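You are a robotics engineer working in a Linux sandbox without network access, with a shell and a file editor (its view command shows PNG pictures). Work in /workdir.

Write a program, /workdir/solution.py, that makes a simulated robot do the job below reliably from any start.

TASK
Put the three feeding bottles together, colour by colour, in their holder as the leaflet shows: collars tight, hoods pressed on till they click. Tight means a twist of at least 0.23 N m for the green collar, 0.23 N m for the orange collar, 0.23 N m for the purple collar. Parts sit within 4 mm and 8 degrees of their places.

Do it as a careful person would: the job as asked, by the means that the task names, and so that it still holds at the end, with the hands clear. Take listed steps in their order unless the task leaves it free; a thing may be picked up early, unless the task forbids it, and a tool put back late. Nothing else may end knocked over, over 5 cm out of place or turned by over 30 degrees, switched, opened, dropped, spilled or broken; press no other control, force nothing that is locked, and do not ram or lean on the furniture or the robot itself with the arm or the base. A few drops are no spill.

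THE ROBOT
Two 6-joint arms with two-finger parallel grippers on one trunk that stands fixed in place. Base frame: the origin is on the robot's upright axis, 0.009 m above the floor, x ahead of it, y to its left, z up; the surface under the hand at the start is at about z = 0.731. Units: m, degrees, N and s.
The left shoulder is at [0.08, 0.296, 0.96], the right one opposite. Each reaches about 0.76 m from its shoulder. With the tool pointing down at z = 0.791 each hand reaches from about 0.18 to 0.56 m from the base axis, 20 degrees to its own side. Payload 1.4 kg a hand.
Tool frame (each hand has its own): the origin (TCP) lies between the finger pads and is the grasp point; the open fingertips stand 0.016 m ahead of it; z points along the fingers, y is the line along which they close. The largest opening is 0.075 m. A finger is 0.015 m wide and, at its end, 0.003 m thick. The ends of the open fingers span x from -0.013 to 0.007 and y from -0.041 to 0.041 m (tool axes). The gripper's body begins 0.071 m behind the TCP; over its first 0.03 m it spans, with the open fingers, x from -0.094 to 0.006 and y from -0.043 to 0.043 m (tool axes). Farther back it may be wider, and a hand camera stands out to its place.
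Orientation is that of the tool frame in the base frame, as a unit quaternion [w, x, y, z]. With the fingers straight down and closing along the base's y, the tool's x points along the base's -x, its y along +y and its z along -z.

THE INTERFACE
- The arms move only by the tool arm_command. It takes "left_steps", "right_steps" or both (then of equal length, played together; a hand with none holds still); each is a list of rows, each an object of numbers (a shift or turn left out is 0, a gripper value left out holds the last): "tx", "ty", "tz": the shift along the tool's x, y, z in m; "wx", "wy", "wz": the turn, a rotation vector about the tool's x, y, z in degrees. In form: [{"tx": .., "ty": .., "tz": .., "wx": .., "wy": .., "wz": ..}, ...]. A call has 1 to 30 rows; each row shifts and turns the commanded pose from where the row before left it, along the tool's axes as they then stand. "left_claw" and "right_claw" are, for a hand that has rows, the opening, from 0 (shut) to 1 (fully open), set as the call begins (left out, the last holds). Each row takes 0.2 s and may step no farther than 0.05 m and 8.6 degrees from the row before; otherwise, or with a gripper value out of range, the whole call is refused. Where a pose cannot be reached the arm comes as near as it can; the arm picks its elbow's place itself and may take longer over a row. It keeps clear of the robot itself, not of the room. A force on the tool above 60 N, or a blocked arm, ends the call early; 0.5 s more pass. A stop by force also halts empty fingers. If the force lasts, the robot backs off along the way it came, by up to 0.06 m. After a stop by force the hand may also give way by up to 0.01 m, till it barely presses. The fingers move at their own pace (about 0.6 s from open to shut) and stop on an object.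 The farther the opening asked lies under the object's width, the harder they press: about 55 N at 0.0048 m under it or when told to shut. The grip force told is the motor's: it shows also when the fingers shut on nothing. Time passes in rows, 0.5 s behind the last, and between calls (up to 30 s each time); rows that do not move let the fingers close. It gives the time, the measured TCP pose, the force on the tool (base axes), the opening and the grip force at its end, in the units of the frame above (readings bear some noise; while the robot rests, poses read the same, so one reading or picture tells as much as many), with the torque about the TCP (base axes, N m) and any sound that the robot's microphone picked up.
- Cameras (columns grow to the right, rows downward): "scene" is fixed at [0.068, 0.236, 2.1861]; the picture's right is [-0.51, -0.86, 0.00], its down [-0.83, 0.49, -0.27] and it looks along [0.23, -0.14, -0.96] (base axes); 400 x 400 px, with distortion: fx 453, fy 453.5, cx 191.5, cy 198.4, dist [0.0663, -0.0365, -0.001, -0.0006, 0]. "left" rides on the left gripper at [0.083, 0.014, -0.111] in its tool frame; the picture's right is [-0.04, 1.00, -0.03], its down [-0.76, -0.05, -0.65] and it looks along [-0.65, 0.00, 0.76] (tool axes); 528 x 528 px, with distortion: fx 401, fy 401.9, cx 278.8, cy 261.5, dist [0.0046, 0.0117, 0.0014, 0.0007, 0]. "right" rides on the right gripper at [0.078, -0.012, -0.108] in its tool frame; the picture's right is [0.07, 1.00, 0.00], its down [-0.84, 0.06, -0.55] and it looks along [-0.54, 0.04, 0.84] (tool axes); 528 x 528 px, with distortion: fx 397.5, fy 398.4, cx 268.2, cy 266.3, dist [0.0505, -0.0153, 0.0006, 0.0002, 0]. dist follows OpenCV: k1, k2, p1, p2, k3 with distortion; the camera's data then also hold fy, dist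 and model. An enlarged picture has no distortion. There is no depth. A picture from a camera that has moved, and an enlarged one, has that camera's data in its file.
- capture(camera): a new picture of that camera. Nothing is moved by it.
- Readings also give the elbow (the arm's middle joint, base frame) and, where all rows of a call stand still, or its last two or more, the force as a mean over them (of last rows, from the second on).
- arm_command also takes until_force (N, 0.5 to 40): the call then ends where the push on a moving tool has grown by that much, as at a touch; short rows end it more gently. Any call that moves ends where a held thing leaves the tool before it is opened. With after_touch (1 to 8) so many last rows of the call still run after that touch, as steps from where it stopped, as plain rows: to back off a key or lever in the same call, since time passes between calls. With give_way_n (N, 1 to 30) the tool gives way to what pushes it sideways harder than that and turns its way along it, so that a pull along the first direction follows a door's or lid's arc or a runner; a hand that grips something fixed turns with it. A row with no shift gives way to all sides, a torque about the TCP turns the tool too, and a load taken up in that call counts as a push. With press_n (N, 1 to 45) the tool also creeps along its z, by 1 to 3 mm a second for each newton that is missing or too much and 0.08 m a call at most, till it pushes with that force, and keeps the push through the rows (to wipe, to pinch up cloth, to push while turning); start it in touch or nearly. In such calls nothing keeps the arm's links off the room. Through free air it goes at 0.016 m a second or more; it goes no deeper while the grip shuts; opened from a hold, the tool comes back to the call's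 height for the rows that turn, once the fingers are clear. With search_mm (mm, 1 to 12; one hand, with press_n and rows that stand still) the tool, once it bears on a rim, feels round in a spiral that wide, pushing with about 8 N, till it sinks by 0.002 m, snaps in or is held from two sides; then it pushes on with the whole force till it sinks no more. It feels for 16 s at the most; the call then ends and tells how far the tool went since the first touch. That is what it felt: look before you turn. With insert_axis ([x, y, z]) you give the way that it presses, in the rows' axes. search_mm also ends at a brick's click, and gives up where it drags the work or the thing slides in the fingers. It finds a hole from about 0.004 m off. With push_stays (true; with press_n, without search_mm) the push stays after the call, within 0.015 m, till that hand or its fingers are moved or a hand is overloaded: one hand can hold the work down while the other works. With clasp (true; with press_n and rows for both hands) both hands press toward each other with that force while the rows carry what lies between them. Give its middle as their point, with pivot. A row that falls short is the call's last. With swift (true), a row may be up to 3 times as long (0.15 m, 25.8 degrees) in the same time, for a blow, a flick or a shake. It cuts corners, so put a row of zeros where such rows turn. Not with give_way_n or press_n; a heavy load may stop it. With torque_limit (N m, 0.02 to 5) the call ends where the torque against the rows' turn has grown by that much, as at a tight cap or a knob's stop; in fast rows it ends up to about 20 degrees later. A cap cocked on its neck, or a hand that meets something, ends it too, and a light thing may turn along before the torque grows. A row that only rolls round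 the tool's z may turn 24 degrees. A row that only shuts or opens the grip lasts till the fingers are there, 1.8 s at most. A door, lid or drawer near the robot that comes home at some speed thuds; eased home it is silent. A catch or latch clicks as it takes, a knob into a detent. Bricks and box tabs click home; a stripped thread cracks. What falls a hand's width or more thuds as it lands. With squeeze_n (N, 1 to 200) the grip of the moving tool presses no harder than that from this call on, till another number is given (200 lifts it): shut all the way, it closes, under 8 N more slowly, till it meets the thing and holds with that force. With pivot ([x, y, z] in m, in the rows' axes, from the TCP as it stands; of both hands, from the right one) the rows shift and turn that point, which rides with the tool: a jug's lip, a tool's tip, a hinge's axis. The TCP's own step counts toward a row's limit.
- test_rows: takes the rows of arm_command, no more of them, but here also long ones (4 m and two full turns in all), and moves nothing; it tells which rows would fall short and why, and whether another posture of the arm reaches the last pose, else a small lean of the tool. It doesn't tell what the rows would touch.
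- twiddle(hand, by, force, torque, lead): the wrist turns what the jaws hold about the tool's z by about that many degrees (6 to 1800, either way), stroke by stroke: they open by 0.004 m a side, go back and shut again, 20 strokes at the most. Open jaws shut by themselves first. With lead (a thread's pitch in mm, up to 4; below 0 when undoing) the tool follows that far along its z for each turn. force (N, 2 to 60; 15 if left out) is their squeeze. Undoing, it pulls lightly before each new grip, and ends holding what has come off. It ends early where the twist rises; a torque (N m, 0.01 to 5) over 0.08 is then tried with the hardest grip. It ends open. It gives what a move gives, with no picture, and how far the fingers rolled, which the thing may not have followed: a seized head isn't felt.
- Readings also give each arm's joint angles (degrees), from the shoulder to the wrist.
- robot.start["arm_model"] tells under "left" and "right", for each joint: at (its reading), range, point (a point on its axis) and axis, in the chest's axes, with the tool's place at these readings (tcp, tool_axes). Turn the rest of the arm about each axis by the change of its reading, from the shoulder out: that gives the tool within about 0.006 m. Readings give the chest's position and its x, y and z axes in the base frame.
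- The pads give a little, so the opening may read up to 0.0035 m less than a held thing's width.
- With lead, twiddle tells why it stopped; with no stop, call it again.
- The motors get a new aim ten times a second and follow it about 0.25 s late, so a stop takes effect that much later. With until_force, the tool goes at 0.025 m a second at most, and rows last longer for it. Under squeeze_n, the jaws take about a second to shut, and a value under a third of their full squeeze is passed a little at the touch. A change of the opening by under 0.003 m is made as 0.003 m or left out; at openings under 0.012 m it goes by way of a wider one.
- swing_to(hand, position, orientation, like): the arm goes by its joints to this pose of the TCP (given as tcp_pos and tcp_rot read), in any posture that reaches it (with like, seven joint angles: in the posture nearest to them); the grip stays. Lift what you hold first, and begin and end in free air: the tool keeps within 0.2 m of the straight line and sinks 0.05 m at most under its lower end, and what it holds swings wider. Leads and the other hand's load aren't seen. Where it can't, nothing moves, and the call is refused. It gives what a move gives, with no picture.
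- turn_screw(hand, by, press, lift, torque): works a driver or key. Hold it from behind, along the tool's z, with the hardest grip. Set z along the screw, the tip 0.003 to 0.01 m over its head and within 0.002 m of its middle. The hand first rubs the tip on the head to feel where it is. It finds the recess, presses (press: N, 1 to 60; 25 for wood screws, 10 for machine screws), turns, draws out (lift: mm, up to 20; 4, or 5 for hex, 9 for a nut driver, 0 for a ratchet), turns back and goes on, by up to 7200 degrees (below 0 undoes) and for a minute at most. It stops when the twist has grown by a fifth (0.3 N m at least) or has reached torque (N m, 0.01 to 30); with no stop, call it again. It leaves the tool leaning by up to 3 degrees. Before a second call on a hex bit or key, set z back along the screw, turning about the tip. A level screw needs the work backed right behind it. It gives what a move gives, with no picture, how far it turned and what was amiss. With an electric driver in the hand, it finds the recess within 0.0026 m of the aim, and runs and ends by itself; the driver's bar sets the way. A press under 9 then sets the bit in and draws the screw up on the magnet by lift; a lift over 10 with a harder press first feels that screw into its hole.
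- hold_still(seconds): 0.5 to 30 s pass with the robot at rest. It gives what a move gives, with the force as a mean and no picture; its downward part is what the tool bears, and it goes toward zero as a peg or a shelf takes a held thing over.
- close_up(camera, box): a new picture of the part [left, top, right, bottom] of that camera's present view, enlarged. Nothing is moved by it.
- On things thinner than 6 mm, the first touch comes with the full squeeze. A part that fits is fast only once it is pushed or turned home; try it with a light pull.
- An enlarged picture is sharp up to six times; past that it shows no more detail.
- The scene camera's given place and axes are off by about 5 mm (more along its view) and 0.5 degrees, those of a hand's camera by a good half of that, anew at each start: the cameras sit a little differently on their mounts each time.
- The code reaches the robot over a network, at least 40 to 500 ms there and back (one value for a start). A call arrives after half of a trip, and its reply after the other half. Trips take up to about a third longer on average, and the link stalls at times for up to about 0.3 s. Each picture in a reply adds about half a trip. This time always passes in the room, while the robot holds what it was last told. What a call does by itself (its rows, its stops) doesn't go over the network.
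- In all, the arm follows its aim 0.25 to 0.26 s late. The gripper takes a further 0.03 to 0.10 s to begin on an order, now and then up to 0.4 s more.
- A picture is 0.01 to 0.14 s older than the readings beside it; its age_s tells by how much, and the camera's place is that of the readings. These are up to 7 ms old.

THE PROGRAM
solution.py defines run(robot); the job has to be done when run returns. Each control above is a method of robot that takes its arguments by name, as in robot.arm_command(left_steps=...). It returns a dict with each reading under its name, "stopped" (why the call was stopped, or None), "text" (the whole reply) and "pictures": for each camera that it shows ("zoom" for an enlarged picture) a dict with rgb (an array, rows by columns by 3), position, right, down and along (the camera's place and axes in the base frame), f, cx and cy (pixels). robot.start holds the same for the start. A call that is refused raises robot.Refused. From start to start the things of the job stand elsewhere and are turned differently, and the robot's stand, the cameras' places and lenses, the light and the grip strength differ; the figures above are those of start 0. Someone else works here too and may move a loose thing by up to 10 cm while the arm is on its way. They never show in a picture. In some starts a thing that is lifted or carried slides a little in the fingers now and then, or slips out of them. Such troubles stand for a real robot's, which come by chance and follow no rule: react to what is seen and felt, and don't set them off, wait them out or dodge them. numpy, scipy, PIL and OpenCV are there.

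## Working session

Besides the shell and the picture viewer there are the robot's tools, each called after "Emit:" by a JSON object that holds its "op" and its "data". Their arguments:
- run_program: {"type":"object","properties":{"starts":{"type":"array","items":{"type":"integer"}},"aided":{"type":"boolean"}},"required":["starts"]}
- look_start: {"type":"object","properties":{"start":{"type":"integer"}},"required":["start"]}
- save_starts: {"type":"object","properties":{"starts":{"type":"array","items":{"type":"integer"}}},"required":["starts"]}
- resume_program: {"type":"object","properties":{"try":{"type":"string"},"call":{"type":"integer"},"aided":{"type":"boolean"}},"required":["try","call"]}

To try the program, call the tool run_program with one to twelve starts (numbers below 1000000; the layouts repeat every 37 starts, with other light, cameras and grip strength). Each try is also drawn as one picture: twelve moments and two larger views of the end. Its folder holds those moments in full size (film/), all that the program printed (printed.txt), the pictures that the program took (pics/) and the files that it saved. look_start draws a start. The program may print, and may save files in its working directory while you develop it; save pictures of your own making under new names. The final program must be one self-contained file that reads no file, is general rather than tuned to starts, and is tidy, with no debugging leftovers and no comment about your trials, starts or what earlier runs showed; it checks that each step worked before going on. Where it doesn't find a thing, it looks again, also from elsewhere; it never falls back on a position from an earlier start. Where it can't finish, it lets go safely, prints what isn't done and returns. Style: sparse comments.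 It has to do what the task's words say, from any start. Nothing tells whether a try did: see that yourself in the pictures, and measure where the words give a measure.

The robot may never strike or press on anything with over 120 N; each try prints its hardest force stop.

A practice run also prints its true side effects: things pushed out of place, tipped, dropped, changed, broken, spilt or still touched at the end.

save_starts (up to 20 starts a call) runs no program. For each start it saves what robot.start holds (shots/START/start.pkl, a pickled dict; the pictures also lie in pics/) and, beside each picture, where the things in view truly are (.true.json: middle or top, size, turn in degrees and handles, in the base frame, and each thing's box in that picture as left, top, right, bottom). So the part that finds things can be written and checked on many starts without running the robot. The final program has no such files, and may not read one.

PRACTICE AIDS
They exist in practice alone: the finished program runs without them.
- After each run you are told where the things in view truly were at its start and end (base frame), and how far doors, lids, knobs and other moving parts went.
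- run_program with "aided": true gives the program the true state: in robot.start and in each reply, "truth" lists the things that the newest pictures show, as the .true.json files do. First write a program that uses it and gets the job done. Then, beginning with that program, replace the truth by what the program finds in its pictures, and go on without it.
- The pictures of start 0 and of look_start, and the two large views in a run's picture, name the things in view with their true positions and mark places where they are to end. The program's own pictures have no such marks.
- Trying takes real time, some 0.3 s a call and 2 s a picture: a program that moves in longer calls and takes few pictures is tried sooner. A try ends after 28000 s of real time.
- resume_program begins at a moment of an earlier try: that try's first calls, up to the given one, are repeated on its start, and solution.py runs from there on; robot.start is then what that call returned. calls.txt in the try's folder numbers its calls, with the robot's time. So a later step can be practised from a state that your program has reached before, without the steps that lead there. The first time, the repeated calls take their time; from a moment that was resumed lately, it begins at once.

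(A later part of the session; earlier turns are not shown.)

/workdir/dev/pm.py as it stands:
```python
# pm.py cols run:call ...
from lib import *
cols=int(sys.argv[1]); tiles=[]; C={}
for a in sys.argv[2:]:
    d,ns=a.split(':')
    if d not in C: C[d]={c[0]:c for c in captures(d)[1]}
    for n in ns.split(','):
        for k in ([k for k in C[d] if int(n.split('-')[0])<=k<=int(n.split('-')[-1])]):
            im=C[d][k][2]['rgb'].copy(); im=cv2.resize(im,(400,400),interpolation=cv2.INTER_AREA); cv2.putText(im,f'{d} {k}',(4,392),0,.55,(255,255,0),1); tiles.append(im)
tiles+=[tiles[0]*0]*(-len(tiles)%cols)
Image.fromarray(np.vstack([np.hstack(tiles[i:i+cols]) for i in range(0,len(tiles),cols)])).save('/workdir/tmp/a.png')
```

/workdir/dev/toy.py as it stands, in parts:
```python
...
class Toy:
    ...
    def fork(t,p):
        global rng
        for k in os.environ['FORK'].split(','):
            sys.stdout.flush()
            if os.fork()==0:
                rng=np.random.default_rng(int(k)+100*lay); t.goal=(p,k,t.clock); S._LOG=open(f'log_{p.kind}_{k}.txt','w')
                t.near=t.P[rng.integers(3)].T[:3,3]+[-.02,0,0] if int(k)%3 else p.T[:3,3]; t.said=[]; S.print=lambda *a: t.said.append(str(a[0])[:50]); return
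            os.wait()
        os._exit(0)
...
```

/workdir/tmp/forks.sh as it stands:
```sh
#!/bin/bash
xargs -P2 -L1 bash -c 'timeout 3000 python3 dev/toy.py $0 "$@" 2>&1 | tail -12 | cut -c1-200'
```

Emit:
{"op": "run_program", "data": {"starts": [0,1,28,25,3,31,17,15,35,5,23,34], "aided": true}}

```text
start 0: the program ran to its end; ended at 2269 s after 931 calls; force stops 0; side effects: none; picture: runs/044_start0/film.png
truly, at the start (base frame, m): bottle holder middle [0.517, 0.093, 0.745], turned -88.0 degrees; green feeding bottle middle [0.55, 0.33, 0.783], turned -170.0 degrees; silicone nipple middle [0.382, 0.472, 0.755], turned 176.0 degrees; orange feeding bottle middle [0.479, 0.389, 0.783], turned -61.0 degrees; silicone nipple middle [0.366, 0.4, 0.755], turned -50.0 degrees; purple feeding bottle middle [0.544, 0.473, 0.783], turned -148.0 degrees; silicone nipple middle [0.366, 0.315, 0.755], turned -128.0 degrees; green collar middle [0.406, -0.123, 0.744], turned -13.0 degrees; green hood middle [0.535, -0.091, 0.757], turned -111.0 degrees; orange collar middle [0.436, -0.244, 0.744], turned 16.0 degrees; orange hood middle [0.536, -0.239, 0.757], turned 161.0 degrees; purple collar middle [0.403, -0.193, 0.744], turned -82.0 degrees; purple hood middle [0.527, -0.162, 0.757], turned -125.0 degrees; bottle tray middle [0.461, 0.395, 0.737], turned -85.0 degrees; collar tray middle [0.476, -0.187, 0.737], turned -88.0 degrees
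truly, at the end (base frame, m): bottle holder middle [0.518, 0.103, 0.745], turned -88.0 degrees; green feeding bottle middle [0.515, 0.178, 0.787], turned 55.0 degrees; orange feeding bottle middle [0.519, 0.103, 0.787], turned 90.0 degrees; purple feeding bottle middle [0.521, 0.029, 0.787], turned 30.0 degrees; green hood middle [0.515, 0.178, 0.859], turned -83.0 degrees; orange collar middle [0.519, 0.103, 0.833], turned -132.0 degrees; orange hood middle [0.519, 0.103, 0.859], turned -168.0 degrees; purple collar middle [0.521, 0.029, 0.833], turned 51.0 degrees; purple hood middle [0.521, 0.029, 0.859], turned -96.0 degrees; bottle tray middle [0.461, 0.395, 0.737], turned -85.0 degrees; collar tray middle [0.476, -0.187, 0.737], turned -88.0 degrees
the purple collar wasn't gripped right; looking again
the purple hood doesn't go down into its place; looking again
green: done
orange: done
purple: done

start 1: the program ran to its end; ended at 2282 s after 1111 calls; force stops 0; side effects: none; picture: runs/044_start1/film.png
truly, at the start (base frame, m): bottle holder middle [0.496, -0.2, 0.751], turned -110.0 degrees; green feeding bottle middle [0.664, 0.116, 0.792], turned -25.0 degrees; silicone nipple middle [0.482, 0.204, 0.761], turned 160.0 degrees; orange feeding bottle middle [0.554, 0.096, 0.792], turned 177.0 degrees; silicone nipple middle [0.477, 0.123, 0.761], turned -1.0 degrees; purple feeding bottle middle [0.623, 0.001, 0.792], turned 152.0 degrees; silicone nipple middle [0.428, 0.043, 0.761], turned -41.0 degrees; green collar middle [0.392, -0.362, 0.749], turned 75.0 degrees; green hood middle [0.44, -0.519, 0.763], turned 115.0 degrees; orange collar middle [0.291, -0.479, 0.749], turned 178.0 degrees; orange hood middle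 [0.4, -0.575, 0.763], turned -7.0 degrees; purple collar middle [0.335, -0.426, 0.749], turned 124.0 degrees; purple hood middle [0.48, -0.447, 0.763], turned -175.0 degrees; collar tray middle [0.391, -0.479, 0.741], turned -124.0 degrees; bottle tray middle [0.547, 0.098, 0.741], turned -105.0 degrees
truly, at the end (base frame, m): bottle holder middle [0.496, -0.2, 0.751], turned -110.0 degrees; green feeding bottle middle [0.523, -0.122, 0.797], turned -16.0 degrees; silicone nipple middle [0.466, -0.278, 0.868], turned -29.0 degrees; orange feeding bottle middle [0.495, -0.2, 0.797], turned 135.0 degrees; silicone nipple middle [0.494, -0.2, 0.868], turned -65.0 degrees; purple feeding bottle middle [0.467, -0.278, 0.797], turned 133.0 degrees; silicone nipple middle [0.524, -0.123, 0.868], turned -22.0 degrees; green collar middle [0.523, -0.122, 0.848], turned -99.0 degrees; green hood middle [0.661, -0.512, 0.759], turned 1.0 degrees; orange collar middle [0.495, -0.2, 0.848], turned -56.0 degrees; orange hood middle [0.66, -0.436, 0.759], turned -157.0 degrees; purple collar middle [0.467, -0.278, 0.848], turned -107.0 degrees; purple hood middle [0.69, -0.329, 0.762], turned 161.0 degrees; collar tray middle [0.434, -0.456, 0.741], turned -117.0 degrees
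the nipple isn't where it was; looking again
the green collar wasn't gripped right; looking again
the green collar wasn't gripped right; looking again
the place for the green collar isn't where it was; looking again
the orange collar isn't where it was; looking again
the orange collar wasn't gripped right; looking again
the orange collar has moved; looking again
the orange collar wasn't gripped right; looking again
the purple collar isn't where it was; looking again
the purple collar wasn't gripped right; looking again
the purple collar wasn't gripped right; looking again
the green hood isn't where it was; looking again
the left arm can't get there with the green hood; looking again
the left arm can't get there with the green hood; looking again
the left arm can't get there with the green hood; looking again
the left arm can't get there with the green hood; looking again
the left arm can't get there with the green hood; looking again
the left arm can't get there with the green hood; looking again
green: not done, its hood isn't on
orange: not done, its hood isn't on
purple: not done, its hood isn't on

start 28: the program ran to its end; ended at 3347 s after 1434 calls; force stops 0; side effects: none; picture: runs/044_start28/film.png
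truly, at the start (base frame, m): bottle holder middle [0.392, 0.164, 0.753], turned -71.0 degrees; green feeding bottle middle [0.37, 0.541, 0.792], turned -10.0 degrees; silicone nipple middle [0.195, 0.498, 0.763], turned 53.0 degrees; orange feeding bottle middle [0.393, 0.392, 0.792], turned 24.0 degrees; silicone nipple middle [0.211, 0.413, 0.763], turned -65.0 degrees; purple feeding bottle middle [0.334, 0.437, 0.792], turned 25.0 degrees; green collar middle [0.375, -0.145, 0.752], turned 160.0 degrees; green hood middle [0.464, -0.119, 0.765], turned 166.0 degrees; orange collar middle [0.351, -0.06, 0.752], turned 49.0 degrees; orange hood middle [0.433, -0.036, 0.765], turned -170.0 degrees; purple collar middle [0.392, -0.245, 0.752], turned 57.0 degrees; purple hood middle [0.513, -0.208, 0.765], turned -89.0 degrees; collar tray middle [0.427, -0.146, 0.744], turned -73.0 degrees; bottle tray middle [0.299, 0.457, 0.744], turned -76.0 degrees; bottle set leaflet middle [0.674, 0.246, 0.871], turned -78.0 degrees
truly, at the end (base frame, m): bottle holder middle [0.392, 0.164, 0.753], turned -71.0 degrees; green feeding bottle middle [0.367, 0.237, 0.796], turned -60.0 degrees; silicone nipple middle [0.391, 0.164, 0.862], turned 3.0 degrees; orange feeding bottle middle [0.392, 0.165, 0.796], turned -15.0 degrees; silicone nipple middle [0.211, 0.413, 0.763], turned -65.0 degrees; purple feeding bottle middle [0.417, 0.091, 0.796], turned -33.0 degrees; silicone nipple middle [0.366, 0.237, 0.862], turned 11.0 degrees; green collar middle [0.378, -0.156, 0.752], turned 159.0 degrees; green hood middle [0.468, -0.131, 0.765], turned 166.0 degrees; orange collar middle [0.355, -0.072, 0.752], turned 48.0 degrees; orange hood middle [0.439, -0.063,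 0.765], turned -177.0 degrees; purple collar middle [0.394, -0.256, 0.752], turned 57.0 degrees; purple hood middle [0.515, -0.221, 0.765], turned -90.0 degrees; bottle tray middle [0.299, 0.457, 0.744], turned -76.0 degrees; collar tray middle [0.43, -0.158, 0.744], turned -74.0 degrees
the left arm was stopped (stopped in row 1 (left hand): the held thing left the tool; the commanded pose is now the measured one); looking again
the nipple wasn't gripped right; looking again
the nipple wasn't gripped right; looking again
the nipple can't be found; looking again
the nipple wasn't gripped right; looking again
the nipple can't be found; looking again
the nipple can't be found; looking again
green: not done, its collar isn't on
orange: not done, its collar isn't on
purple: not done, its nipple isn't on

start 25: the program ran to its end; ended at 1506 s after 624 calls; force stops 0; side effects: feed bottle purple on the floor; picture: runs/044_start25/film.png
truly, at the start (base frame, m): bottle holder middle [0.566, -0.116, 0.762], turned -93.0 degrees; green feeding bottle middle [0.623, 0.101, 0.8], turned -86.0 degrees; silicone nipple middle [0.509, 0.275, 0.771], turned 131.0 degrees; orange feeding bottle middle [0.642, 0.228, 0.8], turned 121.0 degrees; silicone nipple middle [0.483, 0.192, 0.771], turned -124.0 degrees; purple feeding bottle middle [0.563, 0.192, 0.8], turned -160.0 degrees; silicone nipple middle [0.472, 0.131, 0.771], turned -80.0 degrees; green collar middle [0.451, -0.352, 0.761], turned 1.0 degrees; green hood middle [0.547, -0.412, 0.773], turned -8.0 degrees; orange collar middle [0.419, -0.491, 0.761], turned -93.0 degrees; orange hood middle [0.554, -0.341, 0.773], turned -132.0 degrees; purple collar middle [0.448, -0.414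, 0.761], turned -115.0 degrees; purple hood middle [0.543, -0.475, 0.773], turned -55.0 degrees; collar tray middle [0.505, -0.424, 0.754], turned -95.0 degrees; bottle tray middle [0.561, 0.191, 0.754], turned -95.0 degrees
truly, at the end (base frame, m): bottle holder middle [0.568, -0.114, 0.762], turned -92.0 degrees; green feeding bottle middle [0.571, -0.038, 0.804], turned -101.0 degrees; silicone nipple middle [0.509, 0.275, 0.771], turned 131.0 degrees; orange feeding bottle middle [0.568, -0.114, 0.804], turned 86.0 degrees; silicone nipple middle [0.483, 0.192, 0.771], turned -124.0 degrees; silicone nipple middle [0.472, 0.131, 0.771], turned -80.0 degrees; green collar middle [0.451, -0.352, 0.761], turned 1.0 degrees; green hood middle [0.547, -0.412, 0.773], turned -8.0 degrees; orange collar middle [0.419, -0.491, 0.761], turned -93.0 degrees; orange hood middle [0.554, -0.341, 0.773], turned -132.0 degrees; purple collar middle [0.448, -0.414, 0.761], turned -115.0 degrees; purple hood middle [0.543, -0.475, 0.773], turned -55.0 degrees; collar tray middle [0.505, -0.424, 0.754], turned -95.0 degrees
the purple bottle slipped out of the left hand; looking again
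the purple bottle wasn't gripped right; looking again
the purple bottle can't be found; looking again
the purple bottle can't be found; looking again
the purple bottle can't be found; looking again
the purple bottle can't be found; looking again
the purple bottle can't be found; looking again
green: not done, its nipple isn't on
orange: not done, its nipple isn't on
purple: not done, its bottle isn't in the holder

start 3: the program ran to its end; ended at 1794 s after 799 calls; force stops 0; side effects: none; picture: runs/044_start3/film.png
truly, at the start (base frame, m): bottle holder middle [0.552, -0.021, 0.764], turned -86.0 degrees; green feeding bottle middle [0.644, 0.342, 0.805], turned -16.0 degrees; silicone nipple middle [0.456, 0.353, 0.774], turned -21.0 degrees; orange feeding bottle middle [0.643, 0.192, 0.805], turned -78.0 degrees; silicone nipple middle [0.46, 0.279, 0.774], turned 86.0 degrees; purple feeding bottle middle [0.554, 0.294, 0.805], turned -142.0 degrees; silicone nipple middle [0.461, 0.194, 0.774], turned -17.0 degrees; green collar middle [0.442, -0.327, 0.762], turned -133.0 degrees; green hood middle [0.576, -0.247, 0.776], turned 66.0 degrees; orange collar middle [0.411, -0.394, 0.762], turned 117.0 degrees; orange hood middle [0.551, -0.342, 0.776], turned -106.0 degrees; purple collar middle [0.438, -0.233, 0.762], turned 7.0 degrees; purple hood middle [0.566, -0.411, 0.776], turned 127.0 degrees; collar tray middle [0.503, -0.332, 0.754], turned -100.0 degrees; bottle tray middle [0.551, 0.286, 0.754], turned -93.0 degrees
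truly, at the end (base frame, m): bottle holder middle [0.548, -0.019, 0.764], turned -86.0 degrees; green feeding bottle middle [0.543, 0.064, 0.81], turned -169.0 degrees; orange feeding bottle middle [0.548, -0.019, 0.81], turned 127.0 degrees; purple feeding bottle middle [0.554, -0.102, 0.81], turned 63.0 degrees; green collar middle [0.543, 0.064, 0.86], turned -63.0 degrees; green hood middle [0.543, 0.064, 0.889], turned 113.0 degrees; orange collar middle [0.548, -0.019, 0.86], turned -138.0 degrees; orange hood middle [0.548, -0.019, 0.889], turned -32.0 degrees; purple collar middle [0.554, -0.102, 0.86], turned 105.0 degrees; purple hood middle [0.554, -0.102, 0.889], turned 162.0 degrees; collar tray middle [0.502, -0.332, 0.754], turned -100.0 degrees; bottle tray middle [0.551, 0.287, 0.754], turned -93.0 degrees
the orange bottle slipped out of the left hand; looking again
green: done
orange: done
purple: done

start 31: the program ran to its end; ended at 1459 s after 581 calls; force stops 0; side effects: feed bottle green on the floor; picture: runs/044_start31/film.png
truly, at the start (base frame, m): bottle holder middle [0.55, -0.095, 0.753], turned -104.0 degrees; green feeding bottle middle [0.688, 0.238, 0.79], turned 2.0 degrees; silicone nipple middle [0.524, 0.315, 0.762], turned 85.0 degrees; orange feeding bottle middle [0.628, 0.199, 0.79], turned -155.0 degrees; silicone nipple middle [0.488, 0.244, 0.762], turned 23.0 degrees; purple feeding bottle middle [0.646, 0.111, 0.79], turned 143.0 degrees; silicone nipple middle [0.478, 0.125, 0.762], turned -134.0 degrees; green collar middle [0.335, -0.413, 0.752], turned 48.0 degrees; green hood middle [0.441, -0.424, 0.764], turned 178.0 degrees; orange collar middle [0.383, -0.305, 0.752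], turned -146.0 degrees; orange hood middle [0.496, -0.35, 0.764], turned -10.0 degrees; purple collar middle [0.371, -0.239, 0.752], turned 84.0 degrees; purple hood middle [0.519, -0.267, 0.764], turned -162.0 degrees; collar tray middle [0.424, -0.347, 0.745], turned -105.0 degrees
truly, at the end (base frame, m): bottle holder middle [0.552, -0.09, 0.753], turned -105.0 degrees; green feeding bottle middle [0.368, 0.257, 0.022], turned 31.0 degrees; silicone nipple middle [0.524, 0.315, 0.762], turned 85.0 degrees; orange feeding bottle middle [0.628, 0.199, 0.79], turned -155.0 degrees; silicone nipple middle [0.488, 0.244, 0.762], turned 23.0 degrees; purple feeding bottle middle [0.646, 0.111, 0.79], turned 143.0 degrees; silicone nipple middle [0.478, 0.125, 0.762], turned -134.0 degrees; green collar middle [0.335, -0.413, 0.752], turned 48.0 degrees; green hood middle [0.441, -0.424, 0.764], turned 178.0 degrees; orange collar middle [0.383, -0.305, 0.752], turned -146.0 degrees; orange hood middle [0.496, -0.35, 0.764], turned -10.0 degrees; purple collar middle [0.371, -0.239, 0.752], turned 84.0 degrees; purple hood middle [0.519, -0.267, 0.764], turned -162.0 degrees; collar tray middle [0.424, -0.347, 0.745], turned -105.0 degrees
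the green bottle doesn't seem to sit right; looking again
the green bottle can't be found; looking again
the green bottle can't be found; looking again
the green bottle can't be found; looking again
the green bottle can't be found; looking again
the green bottle can't be found; looking again
the green bottle can't be found; looking again
green: not done, its bottle isn't in the holder
orange: not done, its bottle isn't in the holder
purple: not done, its bottle isn't in the holder

start 17: the program ran to its end; ended at 2137 s after 939 calls; force stops 0; side effects: none; picture: runs/044_start17/film.png
truly, at the start (base frame, m): bottle holder middle [0.542, 0.084, 0.754], turned -76.0 degrees; green feeding bottle middle [0.502, 0.479, 0.791], turned -179.0 degrees; silicone nipple middle [0.337, 0.419, 0.763], turned 179.0 degrees; orange feeding bottle middle [0.559, 0.312, 0.791], turned -98.0 degrees; silicone nipple middle [0.345, 0.331, 0.763], turned 119.0 degrees; purple feeding bottle middle [0.447, 0.383, 0.791], turned 83.0 degrees; silicone nipple middle [0.398, 0.267, 0.763], turned 59.0 degrees; green collar middle [0.568, -0.302, 0.753], turned 66.0 degrees; green hood middle [0.628, -0.213, 0.765], turned -112.0 degrees; orange collar middle [0.525, -0.254, 0.753], turned 69.0 degrees; orange hood middle [0.67, -0.302, 0.765], turned 100.0 degrees; purple collar middle [0.538, -0.162, 0.753], turned -33.0 degrees; purple hood middle [0.609, -0.153, 0.765], turned -45.0 degrees; bottle tray middle [0.436, 0.361, 0.746], turned -76.0 degrees
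truly, at the end (base frame, m): bottle holder middle [0.54, 0.083, 0.754], turned -76.0 degrees; green feeding bottle middle [0.522, 0.154, 0.794], turned 48.0 degrees; orange feeding bottle middle [0.54, 0.083, 0.794], turned 81.0 degrees; purple feeding bottle middle [0.558, 0.012, 0.794], turned -47.0 degrees; green hood middle [0.522, 0.154, 0.865], turned -102.0 degrees; orange collar middle [0.54, 0.083, 0.839], turned 176.0 degrees; orange hood middle [0.54, 0.083, 0.865], turned 119.0 degrees; purple collar middle [0.558, 0.012, 0.839], turned 97.0 degrees; purple hood middle [0.558, 0.012, 0.865], turned -16.0 degrees; bottle tray middle [0.436, 0.361, 0.746], turned -76.0 degrees
green: done
orange: done
purple: done

start 15: the program ran to its end; ended at 2122 s after 891 calls; force stops 0; side effects: none; picture: runs/044_start15/film.png
truly, at the start (base frame, m): bottle holder middle [0.546, 0.063, 0.749], turned -81.0 degrees; green feeding bottle middle [0.487, 0.345, 0.785], turned -36.0 degrees; silicone nipple middle [0.397, 0.385, 0.758], turned -10.0 degrees; orange feeding bottle middle [0.547, 0.412, 0.785], turned 34.0 degrees; silicone nipple middle [0.404, 0.328, 0.758], turned 52.0 degrees; purple feeding bottle middle [0.552, 0.285, 0.785], turned 100.0 degrees; silicone nipple middle [0.388, 0.26, 0.758], turned -31.0 degrees; green collar middle [0.503, -0.262, 0.748], turned 56.0 degrees; green hood middle [0.611, -0.173, 0.76], turned -14.0 degrees; orange collar middle [0.471, -0.202, 0.748], turned -156.0 degrees; orange hood middle [0.588, -0.237, 0.76], turned 60.0 degrees; purple collar middle [0.495, -0.353, 0.748], turned -111.0 degrees; purple hood middle [0.634, -0.317, 0.76], turned -172.0 degrees; bottle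 tray middle [0.467, 0.349, 0.742], turned -81.0 degrees; collar tray middle [0.554, -0.254, 0.742], turned -81.0 degrees
truly, at the end (base frame, m): bottle holder middle [0.547, 0.062, 0.749], turned -81.0 degrees; green feeding bottle middle [0.535, 0.133, 0.789], turned -49.0 degrees; orange feeding bottle middle [0.547, 0.063, 0.789], turned 23.0 degrees; purple feeding bottle middle [0.557, -0.01, 0.789], turned 36.0 degrees; green collar middle [0.535, 0.133, 0.833], turned -133.0 degrees; green hood middle [0.535, 0.133, 0.858], turned 3.0 degrees; orange collar middle [0.547, 0.063, 0.833], turned -10.0 degrees; orange hood middle [0.547, 0.063, 0.858], turned 119.0 degrees; purple collar middle [0.557, -0.01, 0.833], turned 7.0 degrees; purple hood middle [0.557, -0.01, 0.858], turned -131.0 degrees; bottle tray middle [0.467, 0.349, 0.742], turned -81.0 degrees; collar tray middle [0.554, -0.253, 0.742], turned -81.0 degrees
green: done
orange: done
purple: done

start 35: the program ran to its end; ended at 2234 s after 937 calls; force stops 0; side effects: none; picture: runs/044_start35/film.png
truly, at the start (base frame, m): bottle holder middle [0.556, 0.003, 0.746], turned -100.0 degrees; green feeding bottle middle [0.658, 0.354, 0.783], turned 103.0 degrees; silicone nipple middle [0.526, 0.372, 0.755], turned -159.0 degrees; orange feeding bottle middle [0.586, 0.312, 0.783], turned -10.0 degrees; silicone nipple middle [0.52, 0.301, 0.755], turned -62.0 degrees; purple feeding bottle middle [0.637, 0.203, 0.783], turned 86.0 degrees; silicone nipple middle [0.483, 0.25, 0.755], turned -121.0 degrees; green collar middle [0.439, -0.198, 0.744], turned -108.0 degrees; green hood middle [0.491, -0.36, 0.757], turned -177.0 degrees; orange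 collar middle [0.391, -0.275, 0.744], turned -62.0 degrees; orange hood middle [0.534, -0.301, 0.757], turned 47.0 degrees; purple collar middle [0.37, -0.34, 0.744], turned 108.0 degrees; purple hood middle [0.515, -0.219, 0.757], turned 168.0 degrees; collar tray middle [0.464, -0.292, 0.737], turned -105.0 degrees; bottle tray middle [0.573, 0.3, 0.737], turned -100.0 degrees
truly, at the end (base frame, m): bottle holder middle [0.552, 0.004, 0.746], turned -98.0 degrees; green feeding bottle middle [0.564, 0.079, 0.787], turned -16.0 degrees; orange feeding bottle middle [0.553, 0.003, 0.787], turned -168.0 degrees; purple feeding bottle middle [0.542, -0.071, 0.787], turned -99.0 degrees; green collar middle [0.564, 0.079, 0.834], turned 46.0 degrees; green hood middle [0.564, 0.079, 0.86], turned -131.0 degrees; orange collar middle [0.553, 0.003, 0.834], turned 36.0 degrees; orange hood middle [0.553, 0.003, 0.86], turned 91.0 degrees; purple collar middle [0.542, -0.071, 0.834], turned 168.0 degrees; purple hood middle [0.542, -0.071, 0.86], turned -176.0 degrees; collar tray middle [0.465, -0.292, 0.737], turned -105.0 degrees; bottle tray middle [0.573, 0.3, 0.737], turned -100.0 degrees
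the purple collar wasn't gripped right; looking again
the purple collar isn't where it was; looking again
green: done
orange: done
purple: done

start 5: the program ran to its end; ended at 1828 s after 763 calls; force stops 0; side effects: none; picture: runs/044_start5/film.png
truly, at the start (base frame, m): bottle holder middle [0.407, -0.147, 0.751], turned -103.0 degrees; green feeding bottle middle [0.502, 0.065, 0.789], turned -175.0 degrees; silicone nipple middle [0.385, 0.215, 0.761], turned 131.0 degrees; orange feeding bottle middle [0.571, 0.199, 0.789], turned 170.0 degrees; silicone nipple middle [0.382, 0.161, 0.761], turned -77.0 degrees; purple feeding bottle middle [0.458, 0.135, 0.789], turned 7.0 degrees; silicone nipple middle [0.361, 0.07, 0.761], turned 161.0 degrees; green collar middle [0.264, -0.418, 0.75], turned -32.0 degrees; green hood middle [0.36, -0.35, 0.763], turned -111.0 degrees; orange collar middle [0.267, -0.321, 0.75], turned -39.0 degrees; orange hood middle [0.339, -0.527, 0.763], turned -10.0 degrees; purple collar middle [0.258, -0.479, 0.75], turned -162.0 degrees; purple hood middle [0.378, -0.432, 0.763], turned 24.0 degrees; collar tray middle [0.307, -0.427, 0.743], turned -101.0 degrees; bottle tray middle [0.445, 0.151, 0.743], turned -103.0 degrees; bottle set leaflet middle [0.671, -0.217, 0.869], turned -105.0 degrees
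truly, at the end (base frame, m): bottle holder middle [0.402, -0.146, 0.751], turned -103.0 degrees; green feeding bottle middle [0.419, -0.072, 0.793], turned -164.0 degrees; orange feeding bottle middle [0.403, -0.146, 0.793], turned 161.0 degrees; silicone nipple middle [0.403, -0.147, 0.858], turned -77.0 degrees; purple feeding bottle middle [0.385, -0.22, 0.793], turned -36.0 degrees; silicone nipple middle [0.385, -0.22, 0.858], turned 113.0 degrees; green hood middle [0.419, -0.072, 0.866], turned -71.0 degrees; orange collar middle [0.403, -0.146, 0.84], turned 39.0 degrees; orange hood middle [0.403, -0.146, 0.866], turned 87.0 degrees; purple collar middle [0.385, -0.22, 0.84], turned -21.0 degrees; purple hood middle [0.385, -0.22, 0.866], turned 86.0 degrees; collar tray middle [0.307, -0.427, 0.743], turned -101.0 degrees; bottle tray middle [0.445, 0.151, 0.743], turned -103.0 degrees
green: done
orange: done
purple: done

start 23: the program ran to its end; ended at 1646 s after 758 calls; force stops 0; side effects: none; picture: runs/044_start23/film.png
truly, at the start (base frame, m): bottle holder middle [0.41, -0.075, 0.763], turned -131.0 degrees; green feeding bottle middle [0.508, 0.122, 0.802], turned -80.0 degrees; silicone nipple middle [0.364, 0.308, 0.773], turned 124.0 degrees; orange feeding bottle middle [0.465, 0.215, 0.802], turned -75.0 degrees; silicone nipple middle [0.353, 0.237, 0.773], turned -110.0 degrees; purple feeding bottle middle [0.554, 0.269, 0.802], turned -160.0 degrees; silicone nipple middle [0.348, 0.115, 0.773], turned -115.0 degrees; green collar middle [0.223, -0.428, 0.762], turned 108.0 degrees; green hood middle [0.361, -0.453, 0.775], turned 131.0 degrees; orange collar middle [0.285, -0.289, 0.762],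 turned -61.0 degrees; orange hood middle [0.399, -0.302, 0.775], turned -151.0 degrees; purple collar middle [0.26, -0.352, 0.762], turned -11.0 degrees; purple hood middle [0.355, -0.388, 0.775], turned 121.0 degrees; collar tray middle [0.307, -0.39, 0.755], turned -104.0 degrees; bottle tray middle [0.443, 0.211, 0.755], turned -102.0 degrees; bottle set leaflet middle [0.675, -0.134, 0.881], turned -98.0 degrees
truly, at the end (base frame, m): bottle holder middle [0.416, -0.069, 0.763], turned -133.0 degrees; purple feeding bottle middle [0.364, -0.125, 0.806], turned 17.0 degrees; silicone nipple middle [0.364, -0.126, 0.871], turned 78.0 degrees; green hood middle [0.468, -0.013, 0.879], turned -148.0 degrees; orange hood middle [0.416, -0.069, 0.879], turned -118.0 degrees; purple collar middle [0.364, -0.125, 0.853], turned 134.0 degrees; purple hood middle [0.364, -0.125, 0.879], turned 167.0 degrees; collar tray middle [0.307, -0.39, 0.755], turned -104.0 degrees; bottle tray middle [0.443, 0.211, 0.755], turned -102.0 degrees
the green bottle isn't where it was; looking again
green: done
orange: done
purple: done

start 34: the program ran to its end; ended at 4326 s after 1671 calls; force stops 0; side effects: feed collar orange was turned back after it was tightened; picture: runs/044_start34/film.png
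truly, at the start (base frame, m): bottle holder middle [0.487, 0.044, 0.758], turned -76.0 degrees; green feeding bottle middle [0.575, 0.25, 0.797], turned 3.0 degrees; silicone nipple middle [0.392, 0.43, 0.768], turned -92.0 degrees; orange feeding bottle middle [0.588, 0.39, 0.797], turned 12.0 degrees; silicone nipple middle [0.398, 0.328, 0.768], turned -91.0 degrees; purple feeding bottle middle [0.479, 0.337, 0.797], turned -20.0 degrees; silicone nipple middle [0.378, 0.267, 0.768], turned 29.0 degrees; green collar middle [0.325, -0.266, 0.758], turned 114.0 degrees; green hood middle [0.461, -0.275, 0.77], turned -47.0 degrees; orange collar middle [0.337, -0.34, 0.758], turned -173.0 degrees; orange hood middle [0.47, -0.35, 0.77], turned -13.0 degrees; purple collar middle [0.332, -0.185, 0.758], turned 87.0 degrees; purple hood middle [0.487, -0.185, 0.77], turned -48.0 degrees; bottle tray middle [0.468, 0.33, 0.75], turned -97.0 degrees; collar tray middle [0.407, -0.268, 0.75], turned -96.0 degrees
truly, at the end (base frame, m): bottle holder middle [0.494, 0.049, 0.758], turned -73.0 degrees; green feeding bottle middle [0.472, 0.123, 0.801], turned -48.0 degrees; silicone nipple middle [0.517, -0.025, 0.867], turned 161.0 degrees; orange feeding bottle middle [0.494, 0.05, 0.801], turned 76.0 degrees; purple feeding bottle middle [0.516, -0.025, 0.801], turned -101.0 degrees; green hood middle [0.472, 0.123, 0.875], turned 43.0 degrees; orange collar middle [0.494, 0.05, 0.848], turned 120.0 degrees; orange hood middle [0.494, 0.05, 0.875], turned -72.0 degrees; purple collar middle [0.516, -0.025, 0.848], turned -158.0 degrees; purple hood middle [0.488, -0.185, 0.77], turned -48.0 degrees; collar tray middle [0.409, -0.268, 0.75], turned -96.0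 degrees; bottle tray middle [0.468, 0.33, 0.75], turned -97.0 degrees
the purple collar wasn't gripped right; looking again
the purple collar isn't where it was; looking again
the right arm was stopped (stopped in row 4 (right hand): the arm was blocked; the commanded pose is now the measured one); looking again
the left arm was stopped (stopped in row 4 (left hand): the arm was blocked; the commanded pose is now the measured one); looking again
the orange hood isn't where it was; looking again
the orange hood can't be found; looking again
the orange hood can't be found; looking again
the left arm can't get there with the orange hood; looking again
the left arm can't get there with the orange hood; looking again
green: done
orange: not done, its hood isn't on
purple: not done, its hood isn't on
```

```bash
cd /workdir; cat tmp/fork_out.txt
```

```text
    t=Toy(); t0=time.time(); S.run(t)
                             ~~~~~^^^
  File "/workdir/tmp/sol_toy.py", line 1999, in run
    log('cpu', time.process_time() - t0)
    ~~~^^^^^^^^^^^^^^^^^^^^^^^^^^^^^^^^^
  File "/workdir/dev/toy.py", line 159, in log
    _log(*a)
    ~~~~^^^^
  File "/workdir/tmp/sol_toy.py", line 1928, in log
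    print(f'[{_R.n} {_R.clock}]', *[round(float(x), 4) if isinstance(x, (float, np.floating)) else (np.round(x, 1) if isinstance(x, np.ndarray) and np.abs(x).max() > 5 else np.round(x, 2) if isinstanc
    ~~~~~^^^^^^^^^^^^^^^^^^^^^^^^^^^^^^^^^^^^^^^^^^^^^^^^^^^^^^^^^^^^^^^^^^^^^^^^^^^^^^^^^^^^^^^^^^^^^^^^^^^^^^^^^^^^^^^^^^^^^^^^^^^^^^^^^^^^^^^^^^^^^^^^^^^^^^^^^^^^^^^^^^^^^^^^^^^^^^^^^^^^^^^^^^^^^^^
TypeError: Toy.fork.<locals>.<lambda>() got an unexpected keyword argument 'file'
    t=Toy(); t0=time.time(); S.run(t)
                             ~~~~~^^^
  File "/workdir/tmp/sol_toy.py", line 1999, in run
    log('cpu', time.process_time() - t0)
    ~~~^^^^^^^^^^^^^^^^^^^^^^^^^^^^^^^^^
  File "/workdir/dev/toy.py", line 159, in log
    _log(*a)
    ~~~~^^^^
  File "/workdir/tmp/sol_toy.py", line 1928, in log
    print(f'[{_R.n} {_R.clock}]', *[round(float(x), 4) if isinstance(x, (float, np.floating)) else (np.round(x, 1) if isinstance(x, np.ndarray) and np.abs(x).max() > 5 else np.round(x, 2) if isinstanc
    ~~~~~^^^^^^^^^^^^^^^^^^^^^^^^^^^^^^^^^^^^^^^^^^^^^^^^^^^^^^^^^^^^^^^^^^^^^^^^^^^^^^^^^^^^^^^^^^^^^^^^^^^^^^^^^^^^^^^^^^^^^^^^^^^^^^^^^^^^^^^^^^^^^^^^^^^^^^^^^^^^^^^^^^^^^^^^^^^^^^^^^^^^^^^^^^^^^^^
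TypeError: Toy.fork.<locals>.<lambda>() got an unexpected keyword argument 'file'
    t=Toy(); t0=time.time(); S.run(t)
                             ~~~~~^^^
  File "/workdir/tmp/sol_toy.py", line 1999, in run
    log('cpu', time.process_time() - t0)
    ~~~^^^^^^^^^^^^^^^^^^^^^^^^^^^^^^^^^
  File "/workdir/dev/toy.py", line 159, in log
    _log(*a)
    ~~~~^^^^
  File "/workdir/tmp/sol_toy.py", line 1928, in log
    print(f'[{_R.n} {_R.clock}]', *[round(float(x), 4) if isinstance(x, (float, np.floating)) else (np.round(x, 1) if isinstance(x, np.ndarray) and np.abs(x).max() > 5 else np.round(x, 2) if isinstanc
    ~~~~~^^^^^^^^^^^^^^^^^^^^^^^^^^^^^^^^^^^^^^^^^^^^^^^^^^^^^^^^^^^^^^^^^^^^^^^^^^^^^^^^^^^^^^^^^^^^^^^^^^^^^^^^^^^^^^^^^^^^^^^^^^^^^^^^^^^^^^^^^^^^^^^^^^^^^^^^^^^^^^^^^^^^^^^^^^^^^^^^^^^^^^^^^^^^^^^
TypeError: Toy.fork.<locals>.<lambda>() got an unexpected keyword argument 'file'
    t=Toy(); t0=time.time(); S.run(t)
                             ~~~~~^^^
  File "/workdir/tmp/sol_toy.py", line 1999, in run
    log('cpu', time.process_time() - t0)
    ~~~^^^^^^^^^^^^^^^^^^^^^^^^^^^^^^^^^
  File "/workdir/dev/toy.py", line 159, in log
    _log(*a)
    ~~~~^^^^
  File "/workdir/tmp/sol_toy.py", line 1928, in log
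    print(f'[{_R.n} {_R.clock}]', *[round(float(x), 4) if isinstance(x, (float, np.floating)) else (np.round(x, 1) if isinstance(x, np.ndarray) and np.abs(x).max() > 5 else np.round(x, 2) if isinstanc
    ~~~~~^^^^^^^^^^^^^^^^^^^^^^^^^^^^^^^^^^^^^^^^^^^^^^^^^^^^^^^^^^^^^^^^^^^^^^^^^^^^^^^^^^^^^^^^^^^^^^^^^^^^^^^^^^^^^^^^^^^^^^^^^^^^^^^^^^^^^^^^^^^^^^^^^^^^^^^^^^^^^^^^^^^^^^^^^^^^^^^^^^^^^^^^^^^^^^^
TypeError: Toy.fork.<locals>.<lambda>() got an unexpected keyword argument 'file'
    t=Toy(); t0=time.time(); S.run(t)
                             ~~~~~^^^
  File "/workdir/tmp/sol_toy.py", line 1999, in run
    log('cpu', time.process_time() - t0)
    ~~~^^^^^^^^^^^^^^^^^^^^^^^^^^^^^^^^^
  File "/workdir/dev/toy.py", line 159, in log
    _log(*a)
    ~~~~^^^^
  File "/workdir/tmp/sol_toy.py", line 1928, in log
    print(f'[{_R.n} {_R.clock}]', *[round(float(x), 4) if isinstance(x, (float, np.floating)) else (np.round(x, 1) if isinstance(x, np.ndarray) and np.abs(x).max() > 5 else np.round(x, 2) if isinstanc
    ~~~~~^^^^^^^^^^^^^^^^^^^^^^^^^^^^^^^^^^^^^^^^^^^^^^^^^^^^^^^^^^^^^^^^^^^^^^^^^^^^^^^^^^^^^^^^^^^^^^^^^^^^^^^^^^^^^^^^^^^^^^^^^^^^^^^^^^^^^^^^^^^^^^^^^^^^^^^^^^^^^^^^^^^^^^^^^^^^^^^^^^^^^^^^^^^^^^^
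TypeError: Toy.fork.<locals>.<lambda>() got an unexpected keyword argument 'file'
    t=Toy(); t0=time.time(); S.run(t)
                             ~~~~~^^^
  File "/workdir/tmp/sol_toy.py", line 1999, in run
    log('cpu', time.process_time() - t0)
    ~~~^^^^^^^^^^^^^^^^^^^^^^^^^^^^^^^^^
  File "/workdir/dev/toy.py", line 159, in log
    _log(*a)
    ~~~~^^^^
  File "/workdir/tmp/sol_toy.py", line 1928, in log
    print(f'[{_R.n} {_R.clock}]', *[round(float(x), 4) if isinstance(x, (float, np.floating)) else (np.round(x, 1) if isinstance(x, np.ndarray) and np.abs(x).max() > 5 else np.round(x, 2) if isinstanc
    ~~~~~^^^^^^^^^^^^^^^^^^^^^^^^^^^^^^^^^^^^^^^^^^^^^^^^^^^^^^^^^^^^^^^^^^^^^^^^^^^^^^^^^^^^^^^^^^^^^^^^^^^^^^^^^^^^^^^^^^^^^^^^^^^^^^^^^^^^^^^^^^^^^^^^^^^^^^^^^^^^^^^^^^^^^^^^^^^^^^^^^^^^^^^^^^^^^^^
TypeError: Toy.fork.<locals>.<lambda>() got an unexpected keyword argument 'file'
    t=Toy(); t0=time.time(); S.run(t)
                             ~~~~~^^^
  File "/workdir/tmp/sol_toy.py", line 1999, in run
    log('cpu', time.process_time() - t0)
    ~~~^^^^^^^^^^^^^^^^^^^^^^^^^^^^^^^^^
  File "/workdir/dev/toy.py", line 159, in log
    _log(*a)
    ~~~~^^^^
  File "/workdir/tmp/sol_toy.py", line 1928, in log
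    print(f'[{_R.n} {_R.clock}]', *[round(float(x), 4) if isinstance(x, (float, np.floating)) else (np.round(x, 1) if isinstance(x, np.ndarray) and np.abs(x).max() > 5 else np.round(x, 2) if isinstanc
    ~~~~~^^^^^^^^^^^^^^^^^^^^^^^^^^^^^^^^^^^^^^^^^^^^^^^^^^^^^^^^^^^^^^^^^^^^^^^^^^^^^^^^^^^^^^^^^^^^^^^^^^^^^^^^^^^^^^^^^^^^^^^^^^^^^^^^^^^^^^^^^^^^^^^^^^^^^^^^^^^^^^^^^^^^^^^^^^^^^^^^^^^^^^^^^^^^^^^
TypeError: Toy.fork.<locals>.<lambda>() got an unexpected keyword argument 'file'
    t=Toy(); t0=time.time(); S.run(t)
                             ~~~~~^^^
  File "/workdir/tmp/sol_toy.py", line 1999, in run
    log('cpu', time.process_time() - t0)
    ~~~^^^^^^^^^^^^^^^^^^^^^^^^^^^^^^^^^
  File "/workdir/dev/toy.py", line 159, in log
    _log(*a)
    ~~~~^^^^
  File "/workdir/tmp/sol_toy.py", line 1928, in log
    print(f'[{_R.n} {_R.clock}]', *[round(float(x), 4) if isinstance(x, (float, np.floating)) else (np.round(x, 1) if isinstance(x, np.ndarray) and np.abs(x).max() > 5 else np.round(x, 2) if isinstanc
    ~~~~~^^^^^^^^^^^^^^^^^^^^^^^^^^^^^^^^^^^^^^^^^^^^^^^^^^^^^^^^^^^^^^^^^^^^^^^^^^^^^^^^^^^^^^^^^^^^^^^^^^^^^^^^^^^^^^^^^^^^^^^^^^^^^^^^^^^^^^^^^^^^^^^^^^^^^^^^^^^^^^^^^^^^^^^^^^^^^^^^^^^^^^^^^^^^^^^
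TypeError: Toy.fork.<locals>.<lambda>() got an unexpected keyword argument 'file'
```

```bash
cd /workdir; sed -i 's/S.print=lambda \*a: t.said.append(str(a\[0\])\[:50\])/S.print=lambda *a,**k: print(*a,**k) if k else t.said.append(str(a[0])[:50])/' dev/toy.py; sed -i 's/tail -12 | cut -c1-200/tail -7 | cut -c1-160/' tmp/forks.sh
(export FORK=0,1,2,3,4,5; printf '%s\n' "5 slip:bottle:lie" "23 slip:nipple:lie" "9 slip:hood:lie" "19 slip:bottle:lie:2" "0 slip:nipple:lie:2" "20 slip:hood:lie:2" "7 slip:collar:inv" "12 slip:hood:inv" | tmp/forks.sh > tmp/fork_out.txt 2>&1 &)
cat > TR <<'EOF'
#!/bin/bash
# ./TR run k before after [pattern]: log round the k-th trouble
n=$(./L $1 | grep TROUBLE | sed -n "$2p" | sed 's/^\[\([0-9]*\).*/\1/'); ./T $1 $((n-$3)) $((n+$4)) "${5:-CHECKPOINT}"
EOF
chmod +x TR; for s in 0 35; do W=150 ./TR 044_start$s 1 12 0; echo; done;  W=170 ./TR 044_start1 2 22 0
```

```text
[565 1376.2] settle [1.8 6.5 8.3] [0.16 -1.23 -1.12 -0.29 1.83 -0.63]
[566 1379.2] settle [1.5 6.6 8.1] [0.14 -1.66 -0.42 -1.01 2.01 -0.61]
[567 1382.1] settle [1.3 7.3 8.2] [0.18 -1.75 -0.22 -1.27 2.15 -0.61]
[568 1385.0] settle [1. 7.1 8.] [0.17 -1.42 -0.78 -0.72 2.21 -0.62]
[569 1388.0] settle [1.2 7. 8.] [0.15 -1.4 -0.86 -0.73 2.22 -0.69]
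[570 1390.9] settle [0.7 7.1 8.] [0.18 -1.75 -0.17 -1.22 2.22 -0.75]
[571 1393.8] settle [0.9 7.1 8.1] [0.27 -1.58 -0.53 -0.86 1.93 -0.75]
[572 1396.8] settle [0.3 6.5 8.1] [0.22 -2.02 0.29 -1.38 2.11 -0.64]
[573 1399.7] settle [0.8 7.2 8.2] [0.29 -1.39 -0.78 -0.55 2.03 -0.81]
[574 1402.6] settle [0.4 6.8 8.1] [0.25 -1.73 -0.23 -1.02 2.21 -0.71]
[575 1405.5] settle [0.8 6.7 8.1] [0.23 -1.59 -0.47 -0.86 2.19 -0.76]
[576 1407.0] shut 0.0467 gap 0.024 F [-3.1 -1.4 3.2] M [0.05 0.12 0.01] open 40.6 54.9
[577 1408.2] shut 0.0467 gap 0.024 F [-2.9 -0.9 3.3] M [0.06 0.13 -0.03] open 40.6 54.9
[577 1408.2] TROUBLE the purple collar wasnt gripped right

[300 671.7] release orange collar 0.9337
[302 676.3] view gb:0.72/0.3 cn:0.91/0.3 gc:0.95/0.3 cn:0.64/0.3 oc:0.90/0.3 [-0.02 0.06 0.04 0.06 0.01 -0.]
[302 676.3] misfit orange collar 0.9126 0.3005 [0.08 -0.22 -1.13] [0.117 -0.11 0.]
[302 676.3] T holder [0.556, 0.003] z0.731 yaw-100.0 tilt0 bottle [0.556, 0.003] z0.739 yaw-42.0 tilt0 collar [0.556, 0.003] z0.829 yaw-55.0 tilt0 
[302 676.3] plan purple collar 1.1956
[302 676.3] hover right purple collar [0.358 -0.346 0.74] 0.1284 [-8.2 19.8 141.2 -6.3 -0.2 -2.9]
[306 686.2] view pc:0.68/0.3 gh:0.56/0.5 oh:0.67/0.6 [0.07 -0.03 0.08 0.02 0.13 -0.]
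[308 690.6] recapture purple collar 0.0 [-16.3 9. 0.]
[308 690.6] view pc:0.00!1.0 gh:0.63/0.2 oh:0.71/0.2 [0.11 0.02 0.02 0.02 0.01 0.02]
[308 690.6] take [-0.005 0.003 0.003] [-1.3 0.7 7.5]
[309 694.4] settle [0.159 0.425 0.344] [0.14 -0.01 0.32 -0.18 -0.14 0.04]
[310 695.9] shut 0.0469 gap 0.002 F [-0.4 1. -0.8] M [-0.01 -0.02 -0.04] open 0.0 38.7
[311 697.1] shut 0.0469 gap 0.002 F [-0.1 0.2 0.1] M [0.01 -0.01 0.04] open 0.0 38.5
[311 697.1] TROUBLE the purple collar wasnt gripped right

[266 520.8] view gr:0.88!0.1 gb:0.72/1.0 cn:0.86/0.3 or:0.80!0.2 ob:0.90/0.2 cn:0.87/0.2 pb:0.82/0.2 [0.05 -0.02 0.02 0.04 -0.01 0.01]
[266 520.8] T nipple [0.464, -0.277] z0.869 yaw-26.0 tilt1 nipple [0.495, -0.199] z0.846 yaw-34.0 tilt0 nipple [0.524, -0.121] z0.846 yaw-60.0 tilt0 
[266 520.8] held nipple 0.5089 [1.89 -0.28 -1.9] [-0.048 0.116 0.048]
[266 520.8] held search 0.5089 [1.9 -0.28 -1.9] [-0.045 0.113 0.045]
[266 520.8] held soft 0.4113 -0.4168
[268 527.6] settle [0.287 -0.357 -0.298] [-0.02 0.53 0.06 0.06 -0.01 0.1]
[269 529.5] stoop [3.8 0.3 12.4] [-0.03 0.99 -0.06 0.01 0.05 -0.06] [-0.9 -0.5 1.]
[270 531.5] stoop [1.15 -0.1 2.34] [0.03 0.81 -0.04 0.02 -0.07 -0.14] [-1.2 0.6 0.3]
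[271 532.7] stoop [0.327 -0.105 -0.349] [0.02 0.89 0.02 -0.1 -0.03 -0.] [-1.9 0.3 1.2]
[275 537.8] release nipple 0.9282
[277 541.6] view gr:0.00!0.0 gb:0.70/1.0 cn:0.95/0.4 ob:0.84/0.4 cn:0.83/0.3 pb:0.60/0.4 cn:0.81/0.4 [0.03 0.05 0.03 0.02 -0. 0.]
[277 541.6] misfit nipple 0.9427 0.9082 [0.069 0.055 -0.576] [0.244 0.701 -0.]
[277 541.6] T holder [0.496, -0.2] z0.735 yaw-110.0 tilt0 nipple [0.468, -0.277] z0.846 yaw-26.0 tilt0 nipple [0.495, -0.199] z0.846 yaw-34.0 tilt0 bottle [0.468, -0.278]
[277 541.6] plan green collar 1.0116
[277 541.6] hover right green collar [0.388 -0.358 0.742] 0.0465 [-9.4 28.9 124.1 11.6 -5.3 -9.2]
[281 549.9] view gh:0.76/0.3 pc:0.88/0.2 gc:0.79/0.2 ph:0.77/0.4 pr:0.84/0.2 [0. -0. 0.02 0.03 -0.02 0.02]
[283 553.8] view gh:0.93/0.8 pc:0.83/0.2 gc:0.73/0.2 ph:0.86/0.4 pr:0.69!0.2 [0.04 0. 0.04 0.03 -0.01 -0.01]
[283 553.8] take [0.051 -0.008 -0.008] [-0.5 0.6 9.1]
[284 557.2] settle [-1.54 -0.68 0.12] [-0.15 0.16 0.22 0.26 -0. 0.15]
[285 560.0] settle [-1.47 1.66 -0.24] [0.21 0.04 0.63 -0.21 -0.08 -0.12]
[286 562.7] settle [0.844 0.086 -0.189] [0.08 0.33 0.13 -0.04 -0.04 0.02]
[287 568.5] shut 0.0516 gap 0.004 F [0.5 1.1 0.] M [-0.11 0.03 -0.12] open 56.0 57.6
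[288 569.4] shut 0.0516 gap 0.004 F [0.4 1.2 0.4] M [-0.08 0.03 -0.11] open 56.0 57.9
[288 569.4] TROUBLE the green collar wasnt gripped right
```

```bash
cd /workdir; cat dev/tr.py; W=170 ./T 044_start0 550 565; python3 dev/tr.py 044_start0 555 566 "purple collar" holder | cut -c1-200; python3 dev/tr.py 044_start1 283 296 "green collar" "collar tray" | cut -c1-200; cd dev; python3 pm.py 4 044_start1:281-305 044_start0:552-562
```

```text
# tr.py run from to names...  : truth at each capture
from lib import *
_,caps=captures(sys.argv[1])
for n,h,pic,op,tr in caps:
    if int(sys.argv[2])<=n<=int(sys.argv[3]):
        print(n,h,' | '.join(f"{x['name'][0]}{x['name'].split()[-1][:3]} {int(x['centre'][0]*1000)},{int(x['centre'][1]*1000)} z{int(x['foot_top_z'][0]*1000)} t{x['tilt']}"+(f" y{x['yaw']}" if 'holder' in x['name'] else '') for x in tr or [] if any(k in x['name'] for k in sys.argv[4:])))
[556 1349.2] shut 0.0467 gap 0.001 F [-2.4 -2.6 0.2] M [0.01 0.01 0.] open 46.0 54.9
[557 1353.0] stroke err [-0.92 -1.48 -4.7] [-0.3 0.7 1.9] gap 0.092 F [-3.6 -1.6 14.5] M [-0.1 -0.15 0.07] open 46.0 55.0
283 right gcol 392,-362 z739 t0 | ctra 391,-479 z735 t0
295 right gcol 390,-364 z739 t0 | ctra 411,-483 z735 t0
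```

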